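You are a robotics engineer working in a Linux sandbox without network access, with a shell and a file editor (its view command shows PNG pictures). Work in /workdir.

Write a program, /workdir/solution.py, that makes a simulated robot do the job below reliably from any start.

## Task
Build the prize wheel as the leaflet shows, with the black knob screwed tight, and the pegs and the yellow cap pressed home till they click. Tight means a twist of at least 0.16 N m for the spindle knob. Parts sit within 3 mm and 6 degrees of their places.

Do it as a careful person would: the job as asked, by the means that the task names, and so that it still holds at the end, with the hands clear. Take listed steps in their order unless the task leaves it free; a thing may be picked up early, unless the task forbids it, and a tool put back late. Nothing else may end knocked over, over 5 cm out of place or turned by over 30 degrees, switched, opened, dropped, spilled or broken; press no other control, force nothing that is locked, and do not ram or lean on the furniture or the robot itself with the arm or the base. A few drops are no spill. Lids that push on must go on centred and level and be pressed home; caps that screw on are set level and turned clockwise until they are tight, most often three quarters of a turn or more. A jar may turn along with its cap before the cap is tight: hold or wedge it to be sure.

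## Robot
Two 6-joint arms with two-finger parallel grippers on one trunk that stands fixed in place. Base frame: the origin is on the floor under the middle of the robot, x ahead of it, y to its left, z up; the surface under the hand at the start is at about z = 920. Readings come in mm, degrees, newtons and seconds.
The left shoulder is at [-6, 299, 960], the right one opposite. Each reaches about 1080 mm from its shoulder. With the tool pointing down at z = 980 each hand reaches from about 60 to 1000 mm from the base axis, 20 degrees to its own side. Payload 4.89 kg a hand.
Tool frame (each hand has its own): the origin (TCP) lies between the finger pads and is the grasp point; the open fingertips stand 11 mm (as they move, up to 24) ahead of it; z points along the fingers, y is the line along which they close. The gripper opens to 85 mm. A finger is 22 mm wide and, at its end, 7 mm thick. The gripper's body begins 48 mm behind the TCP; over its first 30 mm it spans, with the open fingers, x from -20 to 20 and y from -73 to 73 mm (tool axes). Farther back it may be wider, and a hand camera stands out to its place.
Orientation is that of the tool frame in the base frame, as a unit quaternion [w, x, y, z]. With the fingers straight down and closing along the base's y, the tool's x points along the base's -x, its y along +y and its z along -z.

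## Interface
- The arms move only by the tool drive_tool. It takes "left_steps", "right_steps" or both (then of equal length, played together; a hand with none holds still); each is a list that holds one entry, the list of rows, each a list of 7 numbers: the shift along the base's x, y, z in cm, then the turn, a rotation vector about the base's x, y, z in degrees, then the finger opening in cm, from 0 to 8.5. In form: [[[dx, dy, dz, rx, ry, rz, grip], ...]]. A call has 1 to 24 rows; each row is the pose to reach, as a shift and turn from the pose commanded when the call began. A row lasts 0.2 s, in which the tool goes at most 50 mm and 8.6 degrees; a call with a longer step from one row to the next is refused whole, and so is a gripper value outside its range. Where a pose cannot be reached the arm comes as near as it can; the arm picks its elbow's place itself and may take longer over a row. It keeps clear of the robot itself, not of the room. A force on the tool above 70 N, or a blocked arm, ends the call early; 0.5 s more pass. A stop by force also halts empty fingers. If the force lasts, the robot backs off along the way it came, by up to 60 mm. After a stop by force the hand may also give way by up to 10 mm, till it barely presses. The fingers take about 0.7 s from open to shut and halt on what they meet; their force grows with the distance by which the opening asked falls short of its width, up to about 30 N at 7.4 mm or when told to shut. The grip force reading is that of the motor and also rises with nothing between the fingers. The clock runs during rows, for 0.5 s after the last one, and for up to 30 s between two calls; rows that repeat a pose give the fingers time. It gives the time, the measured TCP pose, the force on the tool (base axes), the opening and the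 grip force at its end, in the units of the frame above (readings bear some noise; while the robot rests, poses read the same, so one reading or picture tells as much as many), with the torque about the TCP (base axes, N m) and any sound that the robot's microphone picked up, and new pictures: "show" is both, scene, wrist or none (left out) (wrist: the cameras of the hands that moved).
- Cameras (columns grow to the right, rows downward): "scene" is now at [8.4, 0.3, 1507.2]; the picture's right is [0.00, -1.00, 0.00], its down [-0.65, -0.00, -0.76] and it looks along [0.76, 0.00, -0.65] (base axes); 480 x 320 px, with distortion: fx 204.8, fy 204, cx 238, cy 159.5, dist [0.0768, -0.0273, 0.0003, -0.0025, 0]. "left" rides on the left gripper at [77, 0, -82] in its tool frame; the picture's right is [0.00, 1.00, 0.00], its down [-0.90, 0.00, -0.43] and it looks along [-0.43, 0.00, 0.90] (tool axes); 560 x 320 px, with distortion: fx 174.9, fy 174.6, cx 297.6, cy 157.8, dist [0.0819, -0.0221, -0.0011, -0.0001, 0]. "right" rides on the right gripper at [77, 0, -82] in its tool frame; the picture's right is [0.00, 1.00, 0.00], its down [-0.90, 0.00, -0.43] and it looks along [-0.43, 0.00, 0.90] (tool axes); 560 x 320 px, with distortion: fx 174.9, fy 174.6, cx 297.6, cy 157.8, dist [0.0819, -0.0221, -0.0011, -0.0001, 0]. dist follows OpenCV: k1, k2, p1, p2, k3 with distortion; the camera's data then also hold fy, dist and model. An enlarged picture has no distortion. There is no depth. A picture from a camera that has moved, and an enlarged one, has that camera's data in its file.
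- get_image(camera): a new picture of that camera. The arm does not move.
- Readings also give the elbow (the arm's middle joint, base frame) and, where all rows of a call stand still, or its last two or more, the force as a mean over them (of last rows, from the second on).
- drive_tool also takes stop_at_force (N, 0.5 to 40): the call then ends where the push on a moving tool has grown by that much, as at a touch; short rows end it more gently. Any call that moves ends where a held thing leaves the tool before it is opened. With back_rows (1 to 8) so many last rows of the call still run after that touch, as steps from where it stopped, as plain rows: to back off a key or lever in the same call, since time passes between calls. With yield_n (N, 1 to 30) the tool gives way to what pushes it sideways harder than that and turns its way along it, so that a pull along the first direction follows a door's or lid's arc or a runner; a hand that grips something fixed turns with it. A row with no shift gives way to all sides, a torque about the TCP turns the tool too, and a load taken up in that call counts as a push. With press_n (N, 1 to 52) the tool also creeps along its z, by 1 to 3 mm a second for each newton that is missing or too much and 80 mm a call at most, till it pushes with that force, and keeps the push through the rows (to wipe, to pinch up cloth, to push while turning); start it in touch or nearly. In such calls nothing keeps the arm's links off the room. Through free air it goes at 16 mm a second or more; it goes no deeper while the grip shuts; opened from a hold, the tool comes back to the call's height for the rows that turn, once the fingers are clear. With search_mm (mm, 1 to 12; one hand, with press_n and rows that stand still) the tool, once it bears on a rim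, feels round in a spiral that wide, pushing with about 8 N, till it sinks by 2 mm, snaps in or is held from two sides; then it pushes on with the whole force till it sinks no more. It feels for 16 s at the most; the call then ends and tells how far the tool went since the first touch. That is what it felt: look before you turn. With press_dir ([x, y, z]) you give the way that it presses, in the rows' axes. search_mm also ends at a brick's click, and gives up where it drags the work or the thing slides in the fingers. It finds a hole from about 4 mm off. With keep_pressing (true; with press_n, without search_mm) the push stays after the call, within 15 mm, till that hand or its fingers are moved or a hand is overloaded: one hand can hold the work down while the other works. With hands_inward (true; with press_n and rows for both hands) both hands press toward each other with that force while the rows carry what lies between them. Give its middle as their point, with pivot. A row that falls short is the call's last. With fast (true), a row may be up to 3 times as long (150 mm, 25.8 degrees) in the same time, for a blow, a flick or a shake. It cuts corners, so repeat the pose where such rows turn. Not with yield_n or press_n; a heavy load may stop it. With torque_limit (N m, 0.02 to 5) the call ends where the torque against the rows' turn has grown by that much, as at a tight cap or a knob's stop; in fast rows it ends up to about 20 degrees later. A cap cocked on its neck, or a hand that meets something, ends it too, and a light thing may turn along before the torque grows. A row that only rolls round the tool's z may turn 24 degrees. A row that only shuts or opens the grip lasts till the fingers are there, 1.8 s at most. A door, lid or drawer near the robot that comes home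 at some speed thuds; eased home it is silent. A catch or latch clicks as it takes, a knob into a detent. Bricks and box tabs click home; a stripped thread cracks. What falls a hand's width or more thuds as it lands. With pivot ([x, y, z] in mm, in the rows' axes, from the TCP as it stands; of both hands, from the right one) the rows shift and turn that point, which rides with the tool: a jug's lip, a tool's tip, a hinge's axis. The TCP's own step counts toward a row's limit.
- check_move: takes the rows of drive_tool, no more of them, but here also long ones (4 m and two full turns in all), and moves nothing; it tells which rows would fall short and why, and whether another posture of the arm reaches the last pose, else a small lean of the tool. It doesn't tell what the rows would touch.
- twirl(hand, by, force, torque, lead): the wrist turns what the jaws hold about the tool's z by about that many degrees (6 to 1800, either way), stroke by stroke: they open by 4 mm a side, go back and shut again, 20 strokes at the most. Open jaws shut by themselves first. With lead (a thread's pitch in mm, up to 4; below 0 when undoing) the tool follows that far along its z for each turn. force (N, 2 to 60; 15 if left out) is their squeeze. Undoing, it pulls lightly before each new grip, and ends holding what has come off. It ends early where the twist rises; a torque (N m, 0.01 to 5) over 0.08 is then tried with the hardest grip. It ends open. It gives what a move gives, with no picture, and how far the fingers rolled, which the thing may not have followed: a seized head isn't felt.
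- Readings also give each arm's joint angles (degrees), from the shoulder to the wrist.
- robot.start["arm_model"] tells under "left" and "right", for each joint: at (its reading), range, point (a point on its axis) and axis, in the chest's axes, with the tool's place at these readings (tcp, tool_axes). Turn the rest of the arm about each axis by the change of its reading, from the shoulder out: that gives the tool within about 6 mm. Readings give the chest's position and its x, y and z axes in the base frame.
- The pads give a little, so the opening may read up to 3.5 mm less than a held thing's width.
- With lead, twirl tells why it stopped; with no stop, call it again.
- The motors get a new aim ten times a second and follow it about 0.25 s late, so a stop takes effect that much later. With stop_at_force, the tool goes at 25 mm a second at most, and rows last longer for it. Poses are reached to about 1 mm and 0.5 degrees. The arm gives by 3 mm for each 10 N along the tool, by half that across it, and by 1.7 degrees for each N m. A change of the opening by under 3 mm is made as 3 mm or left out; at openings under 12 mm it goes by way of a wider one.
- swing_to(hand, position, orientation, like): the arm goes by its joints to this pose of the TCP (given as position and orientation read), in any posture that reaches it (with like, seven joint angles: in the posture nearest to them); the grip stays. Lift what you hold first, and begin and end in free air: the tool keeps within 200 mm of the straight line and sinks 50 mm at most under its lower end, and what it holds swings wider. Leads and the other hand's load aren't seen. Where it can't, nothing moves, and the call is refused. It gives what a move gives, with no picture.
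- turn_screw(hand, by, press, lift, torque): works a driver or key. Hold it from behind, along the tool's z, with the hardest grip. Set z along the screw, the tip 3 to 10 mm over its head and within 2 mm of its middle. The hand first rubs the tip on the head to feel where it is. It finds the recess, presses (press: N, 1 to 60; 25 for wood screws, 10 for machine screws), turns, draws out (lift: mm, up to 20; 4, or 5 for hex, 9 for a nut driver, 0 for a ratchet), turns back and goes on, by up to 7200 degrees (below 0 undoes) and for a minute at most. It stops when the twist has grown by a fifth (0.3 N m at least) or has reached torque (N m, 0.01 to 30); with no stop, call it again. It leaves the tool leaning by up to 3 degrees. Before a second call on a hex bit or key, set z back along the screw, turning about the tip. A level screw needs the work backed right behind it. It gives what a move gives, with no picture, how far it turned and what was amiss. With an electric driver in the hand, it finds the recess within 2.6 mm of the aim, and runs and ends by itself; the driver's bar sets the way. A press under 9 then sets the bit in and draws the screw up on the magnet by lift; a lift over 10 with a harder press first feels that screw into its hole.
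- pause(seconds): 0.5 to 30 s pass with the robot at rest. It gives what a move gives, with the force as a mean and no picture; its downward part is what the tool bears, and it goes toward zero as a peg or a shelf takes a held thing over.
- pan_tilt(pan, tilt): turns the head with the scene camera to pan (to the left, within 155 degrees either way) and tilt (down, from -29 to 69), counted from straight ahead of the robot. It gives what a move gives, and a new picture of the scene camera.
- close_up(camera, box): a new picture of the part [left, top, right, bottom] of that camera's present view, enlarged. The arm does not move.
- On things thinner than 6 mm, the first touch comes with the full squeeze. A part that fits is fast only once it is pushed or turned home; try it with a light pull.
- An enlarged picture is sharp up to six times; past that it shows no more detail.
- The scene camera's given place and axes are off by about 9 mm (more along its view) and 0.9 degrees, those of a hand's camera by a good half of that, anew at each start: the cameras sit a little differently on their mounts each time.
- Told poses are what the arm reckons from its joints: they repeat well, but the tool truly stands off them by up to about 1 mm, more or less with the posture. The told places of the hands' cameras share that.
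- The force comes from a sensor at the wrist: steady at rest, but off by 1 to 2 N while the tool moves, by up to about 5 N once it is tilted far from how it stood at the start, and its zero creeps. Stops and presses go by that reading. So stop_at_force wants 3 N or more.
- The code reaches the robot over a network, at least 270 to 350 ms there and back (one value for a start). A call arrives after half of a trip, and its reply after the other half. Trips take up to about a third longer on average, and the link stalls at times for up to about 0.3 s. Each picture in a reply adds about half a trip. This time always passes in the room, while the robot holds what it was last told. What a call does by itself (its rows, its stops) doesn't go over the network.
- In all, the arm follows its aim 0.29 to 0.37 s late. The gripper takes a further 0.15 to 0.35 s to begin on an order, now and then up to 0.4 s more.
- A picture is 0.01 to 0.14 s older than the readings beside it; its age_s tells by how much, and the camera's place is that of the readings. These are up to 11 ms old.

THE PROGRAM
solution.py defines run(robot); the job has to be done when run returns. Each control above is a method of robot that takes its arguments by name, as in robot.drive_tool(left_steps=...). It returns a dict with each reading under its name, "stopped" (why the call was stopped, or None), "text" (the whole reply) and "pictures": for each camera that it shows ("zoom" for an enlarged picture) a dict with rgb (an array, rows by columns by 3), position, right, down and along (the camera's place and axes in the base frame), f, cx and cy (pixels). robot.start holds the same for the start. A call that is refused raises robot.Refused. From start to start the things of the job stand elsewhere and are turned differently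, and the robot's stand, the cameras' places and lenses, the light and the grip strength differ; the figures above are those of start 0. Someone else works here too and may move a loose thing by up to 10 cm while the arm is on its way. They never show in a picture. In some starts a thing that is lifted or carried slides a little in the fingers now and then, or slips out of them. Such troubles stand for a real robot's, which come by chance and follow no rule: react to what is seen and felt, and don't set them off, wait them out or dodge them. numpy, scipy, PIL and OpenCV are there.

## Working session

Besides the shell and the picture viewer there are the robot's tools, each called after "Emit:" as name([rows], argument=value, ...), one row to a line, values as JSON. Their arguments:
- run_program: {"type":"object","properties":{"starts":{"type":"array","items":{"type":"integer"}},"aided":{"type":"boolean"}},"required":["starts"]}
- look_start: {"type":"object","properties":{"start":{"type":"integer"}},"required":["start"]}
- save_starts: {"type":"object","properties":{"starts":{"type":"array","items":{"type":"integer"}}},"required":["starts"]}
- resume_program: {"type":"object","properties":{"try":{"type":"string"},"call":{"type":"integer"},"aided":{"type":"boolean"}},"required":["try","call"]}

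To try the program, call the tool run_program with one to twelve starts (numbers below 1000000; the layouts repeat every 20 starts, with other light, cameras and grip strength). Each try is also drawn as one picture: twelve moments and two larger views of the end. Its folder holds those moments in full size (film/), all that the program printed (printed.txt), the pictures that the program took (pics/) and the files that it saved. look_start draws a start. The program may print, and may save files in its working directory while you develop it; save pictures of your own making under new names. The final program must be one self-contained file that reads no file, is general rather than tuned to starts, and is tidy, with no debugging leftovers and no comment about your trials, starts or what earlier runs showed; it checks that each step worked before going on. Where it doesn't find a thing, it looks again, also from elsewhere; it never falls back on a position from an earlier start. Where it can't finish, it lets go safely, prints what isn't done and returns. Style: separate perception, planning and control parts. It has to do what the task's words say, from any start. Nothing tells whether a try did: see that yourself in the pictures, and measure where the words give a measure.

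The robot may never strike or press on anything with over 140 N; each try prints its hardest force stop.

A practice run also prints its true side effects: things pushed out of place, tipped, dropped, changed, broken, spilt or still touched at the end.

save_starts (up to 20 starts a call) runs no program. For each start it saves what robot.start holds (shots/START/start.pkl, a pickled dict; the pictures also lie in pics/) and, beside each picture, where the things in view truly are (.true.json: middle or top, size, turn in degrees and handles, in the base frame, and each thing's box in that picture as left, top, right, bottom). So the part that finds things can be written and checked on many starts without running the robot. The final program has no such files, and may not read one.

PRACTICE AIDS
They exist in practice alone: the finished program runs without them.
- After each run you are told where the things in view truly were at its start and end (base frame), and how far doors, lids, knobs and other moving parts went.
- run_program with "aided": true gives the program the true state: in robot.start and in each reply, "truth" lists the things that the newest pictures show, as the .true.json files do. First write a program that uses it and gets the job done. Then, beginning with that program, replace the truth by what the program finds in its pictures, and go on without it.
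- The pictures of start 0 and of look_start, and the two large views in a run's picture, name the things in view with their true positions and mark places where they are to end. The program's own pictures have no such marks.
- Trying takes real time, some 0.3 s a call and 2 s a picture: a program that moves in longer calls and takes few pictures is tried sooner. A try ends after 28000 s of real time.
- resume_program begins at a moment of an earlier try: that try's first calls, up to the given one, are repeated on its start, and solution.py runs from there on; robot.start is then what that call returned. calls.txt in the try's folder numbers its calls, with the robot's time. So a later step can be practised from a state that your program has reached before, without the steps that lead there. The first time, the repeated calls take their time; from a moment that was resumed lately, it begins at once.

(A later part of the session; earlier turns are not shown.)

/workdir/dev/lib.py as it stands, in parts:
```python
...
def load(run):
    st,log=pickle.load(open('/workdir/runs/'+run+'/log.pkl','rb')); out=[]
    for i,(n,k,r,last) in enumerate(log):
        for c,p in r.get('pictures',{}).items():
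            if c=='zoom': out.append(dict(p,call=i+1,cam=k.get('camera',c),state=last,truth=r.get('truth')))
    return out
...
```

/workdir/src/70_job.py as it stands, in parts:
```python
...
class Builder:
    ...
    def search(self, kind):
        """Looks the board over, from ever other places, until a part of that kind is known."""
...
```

```bash
cd /workdir && ls && cat dev/logger.py && cat dev/around.py && ls runs 2>/dev/null | tail -30
```

```text
__pycache__
a.png
b.png
dev
m_scene.png
mk.sh
mo.py
mont.py
pics
runs
shots
solution.py
src
start0
tab.py


# ---- development logger (not part of the final program)
import pickle as _pickle, traceback as _tb, sys as _sys
class _Logged:
    def __init__(s,robot):
        s._r=robot; s.start=robot.start; s.Refused=robot.Refused; s.log=[]; s.last=robot.start; s.notes=[]; s.pics=0; s.trace=open('trace.txt','w')
    def __getattr__(s,name):
        def call(**k):
            r=getattr(s._r,name)(**k)
            if 'left_position' in r: s.last=r
            s.log.append((name,k,{a:b for a,b in r.items()},{a:b for a,b in s.last.items() if a not in('pictures','text','truth')}))
            who=[f.name for f in _tb.extract_stack()[:-1] if f.name not in('<module>','_run_code','_run_module_as_main','run','<lambda>','persist','build','drive','move','mount','enlarge','look','w')][-3:]
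            if name=='close_up': s.pics+=1; s.say('pic',s.pics-1,k['camera'],'/'.join(who))
            elif name=='drive_tool':
                h='left' if 'left_steps' in k else 'right'
                s.say('/'.join(who),h[0],'t',r['t'],'p',r[h+'_position'],'F',r[h+'_contact_force'],'Mz',r[h+'_moment'][2],'w',r[h+'_grip_width'],{a:b for a,b in k.items() if 'steps' not in a and a!='press_dir'} or '',(r['stopped'] or '').split('): ')[-1].replace('the force on the tool changed by as much as was asked','TOUCH').replace('the commanded pose is now the measured pose','')[:90],r.get('heard',''))
            return r
        return call
    def say(s,*a): print(len(s.log),*a,file=s.trace,flush=True)
    def save(s):
        out=[]
        for n,k,r,last in s.log:
            r=dict(r)
            r['pictures']={c:{a:b for a,b in p.items() if a!='rgb'} for c,p in r.get('pictures',{}).items()}
            out.append((n,k,r,last))
        _pickle.dump((s.start,out,s.notes),open('log2.pkl','wb'))
np.set_printoptions(suppress=True,legacy='1.25')
_KINDS=(PLINTH,WHEEL)+SMALL_PARTS
_refine=refine
def refine(view,shape,start,freedom,blockers=(),frame=None,reach=1.6):
    m=_refine(view,shape,start,freedom,blockers,frame,reach)
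    name=next((k.name for k in _KINDS if k.shape is shape),None); by=_sys._getframe(1).f_code.co_name
    if by=='<listcomp>': by=_sys._getframe(2).f_code.co_name
    if name and by!='explain_patch':
        bl=[(next((k.name for k in _KINDS if k.shape is s),None) or next(('holder '+k.name for k in _KINDS if k.holder is s),None),p.p,p.R) for s,p in blockers]
        LOG.notes.append(dict(pic=view.index,by=by,name=name,start=(start.p,start.R),pose=(m.pose.p,m.pose.R),support=m.support,camera=(view.camera.p,view.camera.R),blockers=bl))
        if by not in('fit_wheel','fit_plinth'): LOG.say('   fit',by,name,'pic',view.index,m.pose.p.round(2),turn_vector(m.pose.R).round(1),'d',(m.pose.p-start.p).round(2),round(m.support,2))
    return m
_vinit=View.__init__
def _vi(self,*a,**k):
    _vinit(self,*a,**k); self.index=LOG.pics-1
View.__init__=_vi
def _traced(owner,name,show):
    f=getattr(owner,name) if owner else globals()[name]
    def w(*a,**k):
        r=f(*a,**k); LOG.say('  >',name,show(a,r)); return r
    setattr(owner,name,w) if owner else globals().__setitem__(name,w)
_traced(Builder,'gap',lambda a,r:round(r,2))
_traced(Builder,'aim',lambda a,r:(r.p.round(2),round(r.yaw,1),'held',a[0].holding.pose.p.round(2)))
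_traced(None,'fit_wheel',lambda a,r:(r.pose.p.round(2),round(r.pose.yaw,1),round(r.support,2)))
_traced(None,'plan_grip',lambda a,r:(a[2].kind.name,round(r[0],1),r[1]))
_traced(None,'calibrate',lambda a,r:(r[0].p.round(2),turn_vector(r[0].R).round(2),r[1].p.round(2),round(r[2],2)))
_traced(World,'notice',lambda a,r:' '.join('%s(%d,%d,%d)%.2f'%(t.kind.name[:5],*t.pose.p,t.score) for t in a[0].loose))
_sinit=Setback.__init__
def _si(self,*a): _sinit(self,*a); LOG.say('!!! SETBACK',*a)
Setback.__init__=_si
_run=run
def run(robot):
    global LOG
    LOG=_Logged(robot)
    try: _run(LOG)
    except Exception: print(_tb.format_exc())
    finally: LOG.save(); print('t',LOG.last['t'])
"""around.py run from to : trace with full stop texts"""
import sys,pickle,re
d='/workdir/runs/'+sys.argv[1]; st,log,notes=pickle.load(open(d+'/log2.pkl','rb'))
a,b=int(sys.argv[2]),int(sys.argv[3]); skip=sys.argv[4] if len(sys.argv)>4 else r'pic \d+ (left|right) |notice|fit inspect'
for l in open(d+'/trace.txt'):
    n=int(l.split()[0])
    if a<=n<=b and not re.search(skip,l):
        l=l.rstrip().replace("TOUCH; the commanded pose now lies on the row's line, as far along as the tool got",'TOUCH').replace("{'stop_at_force': ",'{saf ').replace("{'press_n': ",'{press ').replace('insert/','').replace(', ',' ')
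        print(l[:175])
010_start5
010_start8
011_start3
011_start6
012_start3
012_start6
013_start3
013_start6
014_start3
015_start3
016_start3
017_start3
017_start6
017_start7
017_start9
018_start20
018_start21
018_start22
018_start24
018_start25
018_start28
018_start30
018_start31
018_start32
018_start33
018_start34
018_start35
019_start28
020_start20
020_start31
```

```bash
cd /workdir && cat dev/summ.py; cat dev/show.py; cat dev/lib.py
```

```text
"""summ.py runprefix : true end poses against their places, clicks, twists, setbacks"""
import sys,glob,pickle,re,numpy as np
np.set_printoptions(suppress=True,legacy='1.25')
for d in sorted(sum((glob.glob('/workdir/runs/%s*'%a) for a in sys.argv[1:]),[])):
    try: st,log,notes=pickle.load(open(d+'/log2.pkl','rb'))
    except Exception as e: print(d,e); continue
    L=open(d+'/trace.txt').read().split('\n')
    clicks=[re.search(r"press_n': ([\d.]+)",l)[1][:-2] if 'press_n' in l else '?' for l in L if re.search(r'(snap|click)\s*$',l)]
    heard=[(i+1,r['heard']) for i,(n,k,r,last) in enumerate(log) if r.get('heard') and str(r['heard']) not in('snap',)]
    tw=[re.search(r'Mz (\S+)',l)[1] for l in L if 'tighten/' in l and 'Mz' in l]
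    aims=[]
    for l in L:
        m=re.search(r'fit fit_held (\w+)',l)
        if m: kind=m[1]
        if '> plan_grip' in l: pass
        if '> aim' in l: aims.append(kind[:2])
    print(d.split('/')[-1],'t',log[-1][3]['t'],'clicks',*clicks,'| Mz',*tw[2:],'| aims',''.join(a[0] for a in aims),'| searches',sum('search_mm' in l for l in L),'| heard',heard)
    for l in L:
        if 'SETBACK' in l: print('    ',l)
    seen={}
    for n,k,r,last in log:
        for t in r.get('truth') or []:
            if t['name'] in('pointer arrow','pointer cap','pointer post','painted wheel'): seen[t['name']]=t
    if seen: print('    ',*['%s %s tilt %s'%(n.split()[1],t['centre'],t['tilt']) for n,t in seen.items()])
"""show.py run pic [pic...] : overlays of the last fits in these pictures"""
from lib import *
K={k.name:k for k in (PLINTH,WHEEL)+SMALL_PARTS}
def view_of(P,notes,i):
    p=P[i]; v=mk(p); ns=[n for n in notes if n['pic']==i]
    if ns: v.camera=Pose(*ns[0]['camera'])
    return v,ns
def blockers_of(n): return [((K[b[7:]].holder if b.startswith('holder') else K[b].shape),Pose(p,R)) for b,p,R in n['blockers'] if b]
def best(ns):
    d={}
    for n in ns:
        k=(n['by'],n['name'])
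        if k not in d or n['support']>=d[k]['support']: d[k]=n
    return list(d.values())
def draw(v,ns,k=1.2,gamma=.7,crop=None):
    im=cv2.resize((255*(v.rgb/255.)**gamma).astype(np.uint8),None,fx=k,fy=k,interpolation=cv2.INTER_CUBIC)
    for j,n in enumerate(best(ns)):
        for u in outline(v,K[n['name']].shape,Pose(*n['pose']),blockers_of(n))[1]:
            q=(u+.5)*k-.5; cv2.circle(im,(int(q[0]*8),int(q[1]*8)),7,[(0,255,255),(255,0,255),(0,255,0)][j%3],-1,cv2.LINE_AA,3)
    out=np.zeros((int(320*k)+2,int(560*k)+2,3),np.uint8); out[:im.shape[0],:im.shape[1]]=im
    return out if crop is None else out[:,int(out.shape[1]*(.5-crop/2)):int(out.shape[1]*(.5+crop/2))].copy()
if __name__=='__main__':
    ims=[]; opt=dict(a[2:].split('=') for a in sys.argv[1:] if a.startswith('--'))
    for a in sys.argv[1:]:
        if a.startswith('--'): continue
        if 'start' in a: st,P,log,notes=load2(a); run=a; continue
        v,ns=view_of(P,notes,int(a)); im=draw(v,ns if opt.get('raw')!='1' else [],float(opt.get('k',1.2)),crop=float(opt['crop']) if 'crop' in opt else None)
        cv2.putText(im,run[4:]+' '+a,(4,14),0,.5,(255,255,255),1); ims.append(im)
    sheet(ims,int(opt.get('cols',2)))
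import glob,pickle,sys
exec(''.join(open(f).read() for f in sorted(glob.glob('/workdir/src/[0-4]*.py'))))
def q2R(q): return Rotation.from_quat([q[1],q[2],q[3],q[0]]).as_matrix()
def load(run):
    st,log=pickle.load(open('/workdir/runs/'+run+'/log.pkl','rb')); out=[]
    for i,(n,k,r,last) in enumerate(log):
        for c,p in r.get('pictures',{}).items():
            if c=='zoom': out.append(dict(p,call=i+1,cam=k.get('camera',c),state=last,truth=r.get('truth')))
    return out
def mk(p,mount=None):
    h=p['cam']; s=p['state']
    tool=Pose(s[h+'_position'],q2R(s[h+'_orientation']))
    v=View(p,mount,(gripper_shape(s[h+'_grip_width']),tool)); v.tool=tool; return v
def overlay(v,items,size=460,half=None,gamma=.75):
    px=np.vstack([outline(v,s,p)[1] for s,p in items[:1]])
    c=(px.min(0)+px.max(0))/2; half=half or (px.max(0)-px.min(0)).max()*.56+4; k=size/(2*half)
    M=np.array([[k,0,size/2-k*c[0]],[0,k,size/2-k*c[1]]])
    im=cv2.warpAffine((255*(v.rgb/255.)**gamma).astype(np.uint8),M,(size,size),flags=cv2.INTER_CUBIC)
    for s,p in items:
        for u in outline(v,s,p)[1]:
            q=M@[*u,1]; cv2.circle(im,(int(q[0]*8),int(q[1]*8)),9,(0,255,255),-1,cv2.LINE_AA,3)
    return im
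def sheet(ims,cols=4,name='/workdir/a.png'):
    ims=ims+[0*ims[0]]*(-len(ims)%cols)
    cv2.imwrite(name,np.vstack([np.hstack(ims[i:i+cols]) for i in range(0,len(ims),cols)])[...,::-1])
def load2(run):
    """zoom pictures of a run (log2.pkl + pics)"""
    st,log,notes=pickle.load(open('/workdir/runs/'+run+'/log2.pkl','rb')); out=[]
    files=sorted(glob.glob('/workdir/runs/%s/pics/*_zoom.png'%run),key=lambda f:int(f.split('/')[-1].split('_')[0]))
    for i,(n,k,r,last) in enumerate(log):
        for c,p in r.get('pictures',{}).items():
            if c=='zoom':
                f=files[len(out)]
                out.append(dict(p,rgb=cv2.imread(f)[...,::-1].copy(),call=i+1,cam=k.get('camera',c),state=last,truth=r.get('truth'),file=f))
    return st,out,log,notes
```

```bash
cd /workdir/dev && for s in 20 30 35 28; do echo == $s; grep -n "left the tool\|not in the fingers" ../runs/018_start$s/trace.txt | head -3; n=$(grep "left the tool\|not in the fingers" ../runs/018_start$s/trace.txt | head -1 | cut -d' ' -f1); python around.py 018_start$s $((n-6)) $((n+2)); done
```

```text
== 20
96:56 insert/aim/travel l t 110.3 p [734.6, 77.2, 1078.9] F [0.1, -0.2, 0.0] Mz 0.0 w 18.4  the held thing left the tool; the commanded pose is now the measured one thud
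99:57 !!! SETBACK the hub plate is not in the fingers
51    fit fit_resting hub plate pic 17 [831.04 203.45 939.18] [0. 0. 0.] d [0.19 0.27 0.  ] 0.47
51    fit fit_resting hub plate pic 17 [828.12 203.25 947.18] [0. 0. 0.] d [0.25 0.15 0.  ] 0.99
52 pick l t 102.7 p [827.5 202.6 982.3] F [-0.7 0.1 0.8] Mz 0.0 w 58.9
53 pick l t 104.3 p [828.2 203.8 969.5] F [0.3 0.5 0.0] Mz 0.01 w 58.9 {saf 5.0}
54 pick/set_opening l t 106.4 p [828.2 203.7 969.7] F [0.2 0.5 -0.1] Mz 0.01 w 44.0
55 pick l t 108.0 p [827.9 203.7 993.2] F [0.0 -0.2 -0.4] Mz 0.01 w 44.0
56 aim/travel l t 110.3 p [734.6 77.2 1078.9] F [0.1 -0.2 0.0] Mz 0.0 w 18.4  the held thing left the tool; the commanded pose is now the measured one thud
56 !!! SETBACK the hand was stopped on its way
57 aim/travel l t 113.0 p [642.8 -46.8 1098.4] F [-0.7 1.0 0.1] Mz 0.01 w 0.0
57 !!! SETBACK the hub plate is not in the fingers
58 let_go/set_opening l t 114.5 p [643.0 -46.7 1098.5] F [-0.7 1.3 0.5] Mz 0.01 w 10.9
== 30
96:56 insert/aim/travel l t 112.2 p [797.5, 97.1, 1068.5] F [-0.3, 0.2, 0.2] Mz 0.01 w 0.0  the held thing left the tool; the commanded pose is now the measured one thud
99:57 !!! SETBACK the hub plate is not in the fingers
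51    fit fit_resting hub plate pic 17 [881.24 200.9  939.28] [0. 0. 0.] d [ 0.02 -0.07  0.  ] 0.46
51    fit fit_resting hub plate pic 17 [877.02 201.38 947.28] [0. 0. 0.] d [0.21 0.2  0.  ] 0.98
52 pick l t 104.7 p [875.3 201.8 984.1] F [-0.4 0.2 -0.2] Mz 0.0 w 58.8
53 pick l t 106.2 p [875.0 201.7 971.7] F [0.0 -0.5 0.4] Mz 0.02 w 58.4 {saf 5.0}
54 pick/set_opening l t 108.4 p [874.9 201.3 972.1] F [-0.4 0.1 3.3] Mz 0.0 w 44.1
55 pick l t 110.0 p [875.2 201.3 995.1] F [0.9 0.6 -0.6] Mz -0.02 w 44.1
56 aim/travel l t 112.2 p [797.5 97.1 1068.5] F [-0.3 0.2 0.2] Mz 0.01 w 0.0  the held thing left the tool; the commanded pose is now the measured one thud
56 !!! SETBACK the hand was stopped on its way
57 aim/travel l t 115.2 p [689.1 -47.3 1081.5] F [0.3 0.4 -0.7] Mz -0.01 w 0.0
57 !!! SETBACK the hub plate is not in the fingers
58 let_go/set_opening l t 116.7 p [689.3 -47.2 1081.4] F [0.1 0.4 -0.6] Mz -0.01 w 10.8
== 35
96:56 insert/aim/travel l t 110.0 p [752.4, 184.7, 1087.9] F [-0.4, -0.4, -0.5] Mz 0.01 w 0.0  the held thing left the tool; the commanded pose is now the measured one thud
99:57 !!! SETBACK the hub plate is not in the fingers
51    fit fit_resting hub plate pic 17 [880.53 351.79 939.08] [0. 0. 0.] d [ 0.18 -0.35  0.  ] 0.43
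51    fit fit_resting hub plate pic 17 [877.59 352.25 947.08] [0. 0. 0.] d [0.21 0.03 0.  ] 0.98
52 pick l t 101.6 p [877.1 352.0 982.8] F [0.1 -0.5 0.2] Mz 0.0 w 58.5
53 pick l t 103.2 p [877.2 351.8 969.8] F [-0.3 -0.8 -0.1] Mz 0.0 w 58.5 {saf 5.0}
54 pick/set_opening l t 105.5 p [877.1 351.8 970.0] F [0.1 -0.4 2.6] Mz 0.01 w 43.9
55 pick l t 107.0 p [877.2 352.0 993.5] F [-0.1 -0.6 -0.9] Mz -0.01 w 43.9
56 aim/travel l t 110.0 p [752.4 184.7 1087.9] F [-0.4 -0.4 -0.5] Mz 0.01 w 0.0  the held thing left the tool; the commanded pose is now the measured one thud
56 !!! SETBACK the hand was stopped on its way
57 aim/travel l t 112.3 p [692.0 103.0 1103.3] F [0.1 -0.5 -0.3] Mz 0.0 w 0.0
57 !!! SETBACK the hub plate is not in the fingers
58 let_go/set_opening l t 113.8 p [692.0 103.0 1103.3] F [0.1 -0.5 -0.5] Mz 0.0 w 10.9
== 28
36:25 !!! SETBACK the bearing is not in the fingers
19 pick/approach/travel l t 42.4 p [777.5 220.7 1013.5] F [0.3 -0.3 0.1] Mz 0.01 w 43.9
21    fit fit_resting bearing pic 9 [778.28 220.81 938.54] [0. 0. 0.] d [0.14 0.08 0.  ] 0.86
22 pick l t 44.9 p [778.5 220.4 987.9] F [0.1 -0.3 0.9] Mz 0.0 w 43.9
23 pick l t 46.6 p [778.2 220.5 968.1] F [0.1 -0.3 0.3] Mz 0.01 w 43.9 {saf 5.0}
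24 pick/set_opening l t 48.1 p [778.1 220.6 968.3] F [0.1 -0.2 0.3] Mz 0.01 w 29.9
25 pick l t 49.5 p [778.1 220.9 992.7] F [0.0 -0.5 -0.6] Mz -0.01 w 25.2
25 !!! SETBACK the bearing is not in the fingers
26 let_go/set_opening l t 51.2 p [778.0 220.9 992.6] F [-0.3 -0.7 -0.4] Mz -0.01 w 36.0
27 let_go/lift_clear l t 53.1 p [778.3 220.9 1072.9] F [-0.1 -0.1 -0.7] Mz -0.01 w 36.0
```

```bash
cd /workdir/dev && python - <<'E'
import pickle
st,log,notes=pickle.load(open('/workdir/runs/018_start35/log2.pkl','rb'))
for i,(n,k,r,last) in enumerate(log):
    if r.get('stopped') and 'left the tool' in r['stopped']:
        print(i+1,r['text']); print(k)
for t in log[2][2].get('truth') or st.get('truth'): print(t)
E
```

```text
56 t: 110.0
left_position: [752.4, 184.7, 1087.9]
left_orientation: [0.001, 0.09, 0.996, -0.001]
left_contact_force: [-0.4, -0.4, -0.5]
left_moment: [0.05, -0.05, 0.01]
left_grip_width: 0.0
left_grip_force: 24.8
left_joint angles: [8.2, 32.3, 0.0, 56.2, 88.5, 89.9, -2.1]
left_elbow: [283.9, 381.0, 1319.1]
right_position: [444.7, -570.4, 1200.1]
right_orientation: [0.0, 0.0, 1.0, -0.001]
right_contact_force: [-1.1, -0.2, -0.1]
right_moment: [0.01, -0.15, 0.0]
right_grip_width: 85.3
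right_grip_force: 0.1
right_joint angles: [-40.2, -13.0, 0.0, 93.0, 80.0, 90.1, -40.1]
right_elbow: [-8.1, -353.0, 1374.2]
left joints allow a turn about the tool's z of: [170.0, -170.0]
chest position: [-0.1, -0.2, 960.2]
chest axes: [[1.0, 0.0, 0.0001], [0.0, 1.0, 0.0001], [-0.0001, -0.0001, 1.0]]
head pan, tilt: [0.1, 38.1]
heard: thud
stopped in row 10 (left hand): the held thing left the tool; the commanded pose is now the measured one
{'left_steps': [[[0.0, 0.0, 3.2470770037950727, 0.0, 0.0, -1.7763568394002503e-16, 0.0], [0.0, 0.0, 6.494154007590135, 0.0, 0.0, -1.7763568394002503e-16, 0.0], [0.0, 0.0, 6.494154007590135, 0.0, 0.0, -1.7763568394002503e-16, 0.0], [-2.065238548212233, -2.7746333545918334, 6.987487339621964, 3.2901665117970866e-08, -8.388626995111116e-09, -1.6827564825207757, 0.0], [-4.130477096424466, -5.549266709183667, 7.4808206716537935, 6.604971891135285e-08, -1.58108744275165e-08, -3.365512965041552, 0.0], [-6.195715644636687, -8.3239000637755, 7.974154003685646, 9.943002137282586e-08, -2.2262915164614294e-08, -5.048269447562327, 0.0], [-8.260954192848919, -11.098533418367333, 8.467487335717475, 1.3302842436092743e-07, -2.7740919872216713e-08, -6.731025930083104, 0.0], [-10.326192741061153, -13.87316677295917, 8.960820667749307, 1.668307675242063e-07, -3.224105591138193e-08, -8.41378241260388, 0.0], [-12.391431289273385, -16.647800127551, 9.454153999781136, 2.0082287421483047e-07, -3.575948623239177e-08, -10.096538895124658, 0.0], [-14.456669837485617, -19.42243348214284, 9.947487331812988, 2.3499054738810913e-07, -3.8292368264916835e-08, -11.779295377645434, 0.0], [-16.521908385697838, -22.19706683673467, 10.440820663844818, 2.6931956548436583e-07, -3.983585280340468e-08, -13.462051860166206, 0.0], [-18.58714693391007, -24.971700191326505, 10.934153995876647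, 3.0379567828957256e-07, -4.038608288671985e-08, -15.144808342686984, 0.0], [-18.58714693391007, -24.971700191326505, 10.934153995876647, 3.0379567828957256e-07, -4.0386082886719824e-08, -15.144808342686991, 0.0], [-18.58714693391007, -24.971700191326505, 10.934153995876647, 3.0379567828957256e-07, -4.0386082886719824e-08, -15.144808342686991, 0.0]]]}
{'name': 'brass bearing', 'centre': [878.0, 272.0, 950.0], 'size': [30.0, 30.0, 20.0], 'yaw': -90.0, 'tilt': 0, 'foot_top_z': [940.0, 960.0]}
{'name': 'painted wheel', 'centre': [708.0, 307.0, 954.0], 'size': [160.0, 160.0, 28.0], 'yaw': -90.0, 'tilt': 0, 'foot_top_z': [940.0, 968.0]}
{'name': 'hub plate', 'centre': [878.0, 352.0, 952.0], 'size': [44.0, 44.0, 8.0], 'yaw': -90.0, 'tilt': 0, 'foot_top_z': [948.0, 956.0]}
{'name': 'pointer post', 'centre': [858.0, -58.0, 980.0], 'size': [12.0, 12.0, 80.0], 'yaw': -90.0, 'tilt': 0, 'foot_top_z': [940.0, 1020.0]}
{'name': 'pointer arrow', 'centre': [854.0, -138.0, 953.0], 'size': [24.0, 62.0, 10.0], 'yaw': -90.0, 'tilt': 0, 'foot_top_z': [948.0, 958.0]}
{'name': 'wheel peg', 'centre': [643.0, -58.0, 956.0], 'size': [13.0, 13.0, 32.0], 'yaw': -90.0, 'tilt': 0, 'foot_top_z': [940.0, 972.0]}
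{'name': 'wheel peg', 'centre': [643.0, -108.0, 956.0], 'size': [13.0, 13.0, 32.0], 'yaw': -90.0, 'tilt': 0, 'foot_top_z': [940.0, 972.0]}
{'name': 'wheel peg', 'centre': [643.0, -158.0, 956.0], 'size': [13.0, 13.0, 32.0], 'yaw': -90.0, 'tilt': 0, 'foot_top_z': [940.0, 972.0]}
{'name': 'wheel peg', 'centre': [698.0, -58.0, 956.0], 'size': [13.0, 13.0, 32.0], 'yaw': -90.0, 'tilt': 0, 'foot_top_z': [940.0, 972.0]}
{'name': 'wheel peg', 'centre': [698.0, -108.0, 956.0], 'size': [13.0, 13.0, 32.0], 'yaw': -90.0, 'tilt': 0, 'foot_top_z': [940.0, 972.0]}
{'name': 'wheel peg', 'centre': [698.0, -158.0, 956.0], 'size': [13.0, 13.0, 32.0], 'yaw': -90.0, 'tilt': 0, 'foot_top_z': [940.0, 972.0]}
{'name': 'spindle knob', 'centre': [773.0, -63.0, 951.0], 'size': [32.0, 32.0, 23.0], 'yaw': -90.0, 'tilt': 0, 'foot_top_z': [940.0, 963.0]}
{'name': 'pointer cap', 'centre': [773.0, -143.0, 948.0], 'size': [18.0, 18.0, 17.0], 'yaw': -90.0, 'tilt': 0, 'foot_top_z': [940.0, 957.0]}
{'name': 'measuring cup', 'centre': [739.0, 530.0, 950.0], 'size': [136.0, 68.0, 60.0], 'yaw': 110.0, 'tilt': 0, 'foot_top_z': [920.0, 980.0]}
{'name': 'wooden spoon', 'centre': [655.0, 743.0, 926.0], 'size': [317.0, 59.0, 12.0], 'yaw': 86.0, 'tilt': 0, 'foot_top_z': [920.0, 932.0]}
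```

```bash
cd /workdir/dev && cat > gaps.py <<'E'
import sys,glob,re
for d in sorted(sum((glob.glob('/workdir/runs/%s*'%a) for a in sys.argv[1:]),[])):
    out=[];last=None;cur=None
    for l in open(d+'/trace.txt'):
        m=re.search(r'fit fit_held ([a-z ]+) pic \d+ \[.*?\] \[(.*?)\] d \[(.*?)\] ([\d.]+)',l)
        if m: cur=(m[1].split()[-1][:4],max(abs(float(x)) for x in m[3].split()),float(m[4]))
        if '> gap' in l: last=float(l.split()[-1])
        if 'let_go/set_opening' in l and cur: out.append('%s:%.1f/%.1f'%(cur[0],cur[1],last)); cur=None
    print(d.split('/')[-1],*out)
E
python gaps.py 017 018
```

```text
017_start3 bear:0.7/0.0 whee:0.6/-0.3 plat:0.9/0.2 knob:0.8/-2.0 peg:0.6/2.6 peg:0.7/2.1 peg:0.6/2.1 peg:0.8/4.1 peg:0.5/2.5 peg:0.3/4.3 post:0.5/-0.1 arro:0.6/1.0 cap:0.6/1.0
017_start6 bear:0.6/0.0 whee:0.2/-0.4 plat:0.3/-0.3 knob:0.1/-3.3 peg:0.6/3.1 peg:0.9/3.8 peg:0.3/3.9 peg:0.5/2.9 peg:0.1/3.4 peg:0.2/3.0 post:0.1/-0.2 arro:0.7/1.0 cap:0.6/1.1
017_start7 bear:0.6/-0.1 whee:0.0/-0.1 plat:0.3/0.1 knob:0.4/-1.6 peg:0.8/3.9 peg:0.7/4.0 peg:0.5/2.8 peg:0.9/3.0 peg:0.9/2.9 peg:0.7/2.8 post:0.4/0.2 arro:0.3/0.9 cap:0.7/0.8
017_start9 bear:0.3/1.6 whee:0.8/0.2 plat:0.3/-0.1 knob:0.8/-2.6 peg:0.7/2.2 peg:0.3/2.8 peg:0.5/4.0 peg:0.4/2.8 peg:0.5/2.9 peg:0.3/2.0 post:0.7/0.1 arro:0.4/0.8 cap:0.5/0.7
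018_start20 bear:1.2/0.0 whee:1.1/-0.4
018_start21 bear:0.8/0.0 whee:0.7/-0.0 plat:0.3/-0.1 knob:0.2/-2.3 peg:0.2/3.9 peg:1.4/2.7 peg:0.4/2.2 peg:0.2/2.2 peg:0.6/3.1 peg:0.3/2.6 post:1.4/-0.0 arro:0.2/1.1 cap:0.3/1.0
018_start22 bear:1.0/0.1 whee:1.0/0.0 plat:0.7/-0.4 knob:1.0/-2.9 peg:0.1/2.1 peg:0.2/2.2 peg:0.7/3.2 peg:0.5/1.6 peg:0.5/2.9 peg:0.6/1.1 post:0.9/0.1 arro:0.5/0.9 cap:0.3/1.1
018_start24 bear:0.5/-0.1 whee:0.2/-0.4 plat:0.4/-0.2 knob:0.1/-1.9 peg:0.5/3.9 peg:0.2/2.5 peg:0.6/3.6 peg:0.3/2.5 peg:0.5/3.7 peg:0.5/3.6 post:0.6/-0.0 arro:0.4/1.1 cap:0.6/0.5
018_start25 bear:1.0/0.2 whee:1.0/0.1 plat:1.1/-0.6 knob:2.6/27.7
018_start28
018_start30 bear:0.6/0.1 whee:0.3/0.3
018_start31 bear:0.8/0.1 whee:0.9/-0.4 plat:0.7/-0.0
018_start32 bear:0.7/0.3 whee:0.9/0.3 plat:1.0/-0.1 knob:0.6/-2.4 peg:1.5/2.4 peg:0.8/2.3 peg:0.5/2.8 peg:0.5/3.8 peg:0.4/1.2 peg:0.4/2.6 post:0.5/-0.1 arro:0.8/1.2 cap:0.3/0.9
018_start33 bear:0.5/-0.3 whee:0.7/-0.3 plat:0.4/-0.1 knob:0.3/-2.6 peg:0.4/3.7 peg:0.2/3.4 peg:0.8/3.6 peg:0.5/3.6 peg:0.8/2.3 peg:0.2/4.2 post:0.5/0.1 arro:0.6/1.0 cap:0.0/12.8
018_start34 bear:0.8/0.2 whee:1.3/-0.4 plat:0.9/0.2
018_start35 bear:0.5/0.1 whee:0.5/-0.2 plat:0.4/0.0 knob:0.5/-3.0 peg:0.7/4.3 peg:1.1/3.4 peg:0.5/3.7 peg:0.3/2.3 peg:1.0/2.2 peg:0.6/2.0 post:0.9/-0.3 arro:0.6/0.8 cap:0.8/0.7
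```

```bash
cd /workdir/dev && n=$(grep -m1 "tighten/" ../runs/018_start25/trace.txt | cut -d' ' -f1); python around.py 018_start25 $((n-5)) $((n+10)) | cut -c1-150; n=$(grep -m1 "tighten/" ../runs/018_start24/trace.txt | cut -d' ' -f1); python around.py 018_start24 $((n-2)) $((n+7)) | cut -c1-150; python - <<'E'
import pickle
for run in ('018_start25','018_start24','018_start21'):
    st,log,notes=pickle.load(open('/workdir/runs/%s/log2.pkl'%run,'rb'))
    for i,(n,k,r,last) in enumerate(log):
        if 'torque_limit' in k and k['torque_limit']!=0.12 :
            h='left' if 'left_steps' in k else 'right'
            print(run,i+1,round(k['torque_limit'],2),r[h+'_joint angles'][-1],r[h+'_moment'],r[h+'_grip_force'],r['text'].split('\n')[-1][:150])
E
```

```text
100 screw_on/roll l t 222.1 p [591.7 52.4 1036.8] F [0.1 -2.8 -0.2] Mz 0.0 w 31.2 {'torque_limit': 0.12}
101 screw_on/set_opening l t 223.7 p [591.8 52.6 1036.8] F [-0.4 -0.5 -0.1] Mz -0.02 w 42.5
102 screw_on/roll l t 227.5 p [591.5 52.8 1036.6] F [-0.3 -0.1 -0.2] Mz -0.03 w 42.5
103 screw_on/set_opening l t 229.9 p [591.9 53.0 1036.7] F [0.6 0.8 0.0] Mz 0.0 w 31.2
104 screw_on/roll l t 233.1 p [592.9 51.2 1035.7] F [0.8 -0.8 0.7] Mz -0.19 w 31.2 {'torque_limit': 0.12} the torque grew by the amount asked; the com
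104   > gap -2.47
105 screw_on/tighten/set_opening l t 234.8 p [592.9 51.4 1035.7] F [0.0 -0.6 0.2] Mz -0.03 w 41.5
106 screw_on/tighten/roll l t 236.6 p [593.0 51.4 1035.6] F [0.0 -0.2 0.2] Mz -0.04 w 42.0
107 screw_on/tighten/set_opening l t 238.3 p [592.7 52.4 1036.1] F [-0.7 2.6 0.7] Mz -0.01 w 31.2
108 screw_on/tighten/roll l t 239.8 p [592.7 52.4 1036.1] F [-0.1 -0.1 0.2] Mz -0.22 w 31.2 {'torque_limit': 0.27} the torque grew by the amount asked
109 screw_on/tighten/roll l t 241.0 p [592.8 52.4 1036.1] F [0.3 -0.3 0.0] Mz -0.19 w 31.2 {'torque_limit': 0.060000000000000026} the torque grew by t
110 screw_on/tighten/roll l t 242.3 p [592.9 52.5 1036.1] F [0.0 -0.2 0.4] Mz -0.21 w 31.2 {'torque_limit': 0.09000000000000002} the torque grew by th
111 screw_on/tighten/roll l t 243.6 p [592.9 52.5 1036.1] F [0.1 -0.3 0.5] Mz -0.17 w 31.2 {'torque_limit': 0.07000000000000003} the torque grew by th
112 screw_on/tighten/roll l t 244.8 p [592.9 52.5 1036.0] F [0.3 -0.4 -0.1] Mz -0.21 w 31.2 {'torque_limit': 0.11000000000000001} the torque grew by t
113 screw_on/tighten/roll l t 246.2 p [593.0 52.5 1036.0] F [0.7 -0.7 0.4] Mz -0.2 w 31.2 {'torque_limit': 0.07000000000000003} the torque grew by the
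114 insert l t 248.4 p [592.2 53.4 1060.7] F [0.5 1.1 -16.7] Mz 0.11 w 31.2
115 aim/travel l t 249.7 p [591.5 52.6 1092.8] F [0.4 -0.2 -19.0] Mz -0.01 w 31.2
114 screw_on/set_opening r t 256.7 p [642.6 -47.8 1038.4] F [0.0 -0.7 0.7] Mz 0.01 w 31.6
115 screw_on/roll r t 259.8 p [642.4 -47.8 1037.6] F [0.0 0.3 1.1] Mz -0.08 w 30.8 {'torque_limit': 0.12} the torque grew by the amount asked; the com
115   > gap -1.9
116 screw_on/tighten/set_opening r t 261.4 p [642.5 -47.8 1037.6] F [0.2 0.3 0.5] Mz -0.01 w 42.3
117 screw_on/tighten/roll r t 263.1 p [642.5 -47.8 1037.7] F [0.0 0.5 0.3] Mz 0.0 w 42.3
118 screw_on/tighten/set_opening r t 264.9 p [642.6 -47.8 1037.8] F [1.0 0.1 0.7] Mz 0.0 w 30.8
119 screw_on/tighten/roll r t 269.7 p [642.6 -47.8 1037.7] F [-0.3 0.1 0.5] Mz -0.2 w 30.8 {'torque_limit': 0.27} the torque grew by the amount asked;
120 screw_on/tighten/roll r t 271.0 p [642.6 -47.8 1037.7] F [-0.2 0.2 0.6] Mz -0.27 w 30.8 {'torque_limit': 0.07} the torque grew by the amount asked
121 let_go/set_opening r t 272.8 p [642.6 -47.8 1037.7] F [0.2 0.3 0.8] Mz 0.02 w 42.3
122 let_go/lift_clear r t 274.3 p [642.4 -48.2 1075.1] F [-0.1 0.3 0.0] Mz -0.02 w 42.3
123    fit insert knob pic 28 [ 643.02  -47.9  1010.18] [ 0.   0.  -0.2] d [ 0.81 -0.02  0.  ] 0.93
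123   > plan_grip ('peg' 6.0 Grip(side='right' yaw=0 tilt=0 opening=27.0))
018_start25 108 0.27 40.2 [0.1, -0.03, -0.22] 32.8 stopped in row 3 (left hand): the torque grew by the amount asked; the commanded pose is now the measured one
018_start25 109 0.06 39.6 [0.05, 0.0, -0.19] 32.6 stopped in row 2 (left hand): the torque grew by the amount asked; the commanded pose is now the measured one
018_start25 110 0.09 39.1 [0.06, -0.1, -0.21] 33.0 stopped in row 2 (left hand): the torque grew by the amount asked; the commanded pose is now the measured one
018_start25 111 0.07 38.8 [0.06, -0.07, -0.17] 32.9 stopped in row 2 (left hand): the torque grew by the amount asked; the commanded pose is now the measured one
018_start25 112 0.11 38.1 [0.06, -0.01, -0.21] 32.5 stopped in row 2 (left hand): the torque grew by the amount asked; the commanded pose is now the measured one
018_start25 113 0.07 37.6 [0.12, 0.04, -0.2] 33.4 stopped in row 3 (left hand): the torque grew by the amount asked; the commanded pose is now the measured one
018_start24 119 0.27 -25.3 [0.02, -0.05, -0.2] 33.0 stopped in row 9 (right hand): the torque grew by the amount asked; the commanded pose is now the measured one
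018_start24 120 0.07 -24.5 [0.0, -0.04, -0.27] 33.3 stopped in row 3 (right hand): the torque grew by the amount asked; the commanded pose is now the measured one
018_start21 122 0.27 -20.7 [-0.02, 0.0, -0.15] 32.8 stopped in row 11 (right hand): the torque grew by the amount asked; the commanded pose is now the measured one
018_start21 123 0.13 -20.1 [0.0, 0.09, -0.26] 32.8 stopped in row 3 (right hand): the torque grew by the amount asked; the commanded pose is now the measured one
```

```bash
cd /workdir/dev && grep -n "pic .* search\|pic .*approach" ../runs/018_start35/trace.txt | head -20; python show.py 018_start35 18 19 20 34 --k=1.3 --raw=1
```

```text
23:18 pic 7 left approach/choose/search
28:20 pic 8 left pick/approach
30:21 pic 9 left pick/approach
56:35 pic 12 left pick/approach
59:36 pic 13 left pick/approach
87:50 pic 16 left pick/approach
89:51 pic 17 left pick/approach
104:62 pic 18 right search/use/calibrate
107:64 pic 19 right search/use/calibrate
110:66 pic 20 right search/use/calibrate
113:68 pic 21 right search/use/calibrate
117:70 pic 22 right search/use/inspect
122:72 pic 23 right approach/choose/search
132:78 pic 24 left approach/use/inspect
137:80 pic 25 left pick/approach
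139:81 pic 26 left pick/approach
146:85 pic 27 left approach/choose/search
150:87 pic 28 left pick/approach
152:88 pic 29 left pick/approach
182:103 pic 32 right approach/use/inspect
```

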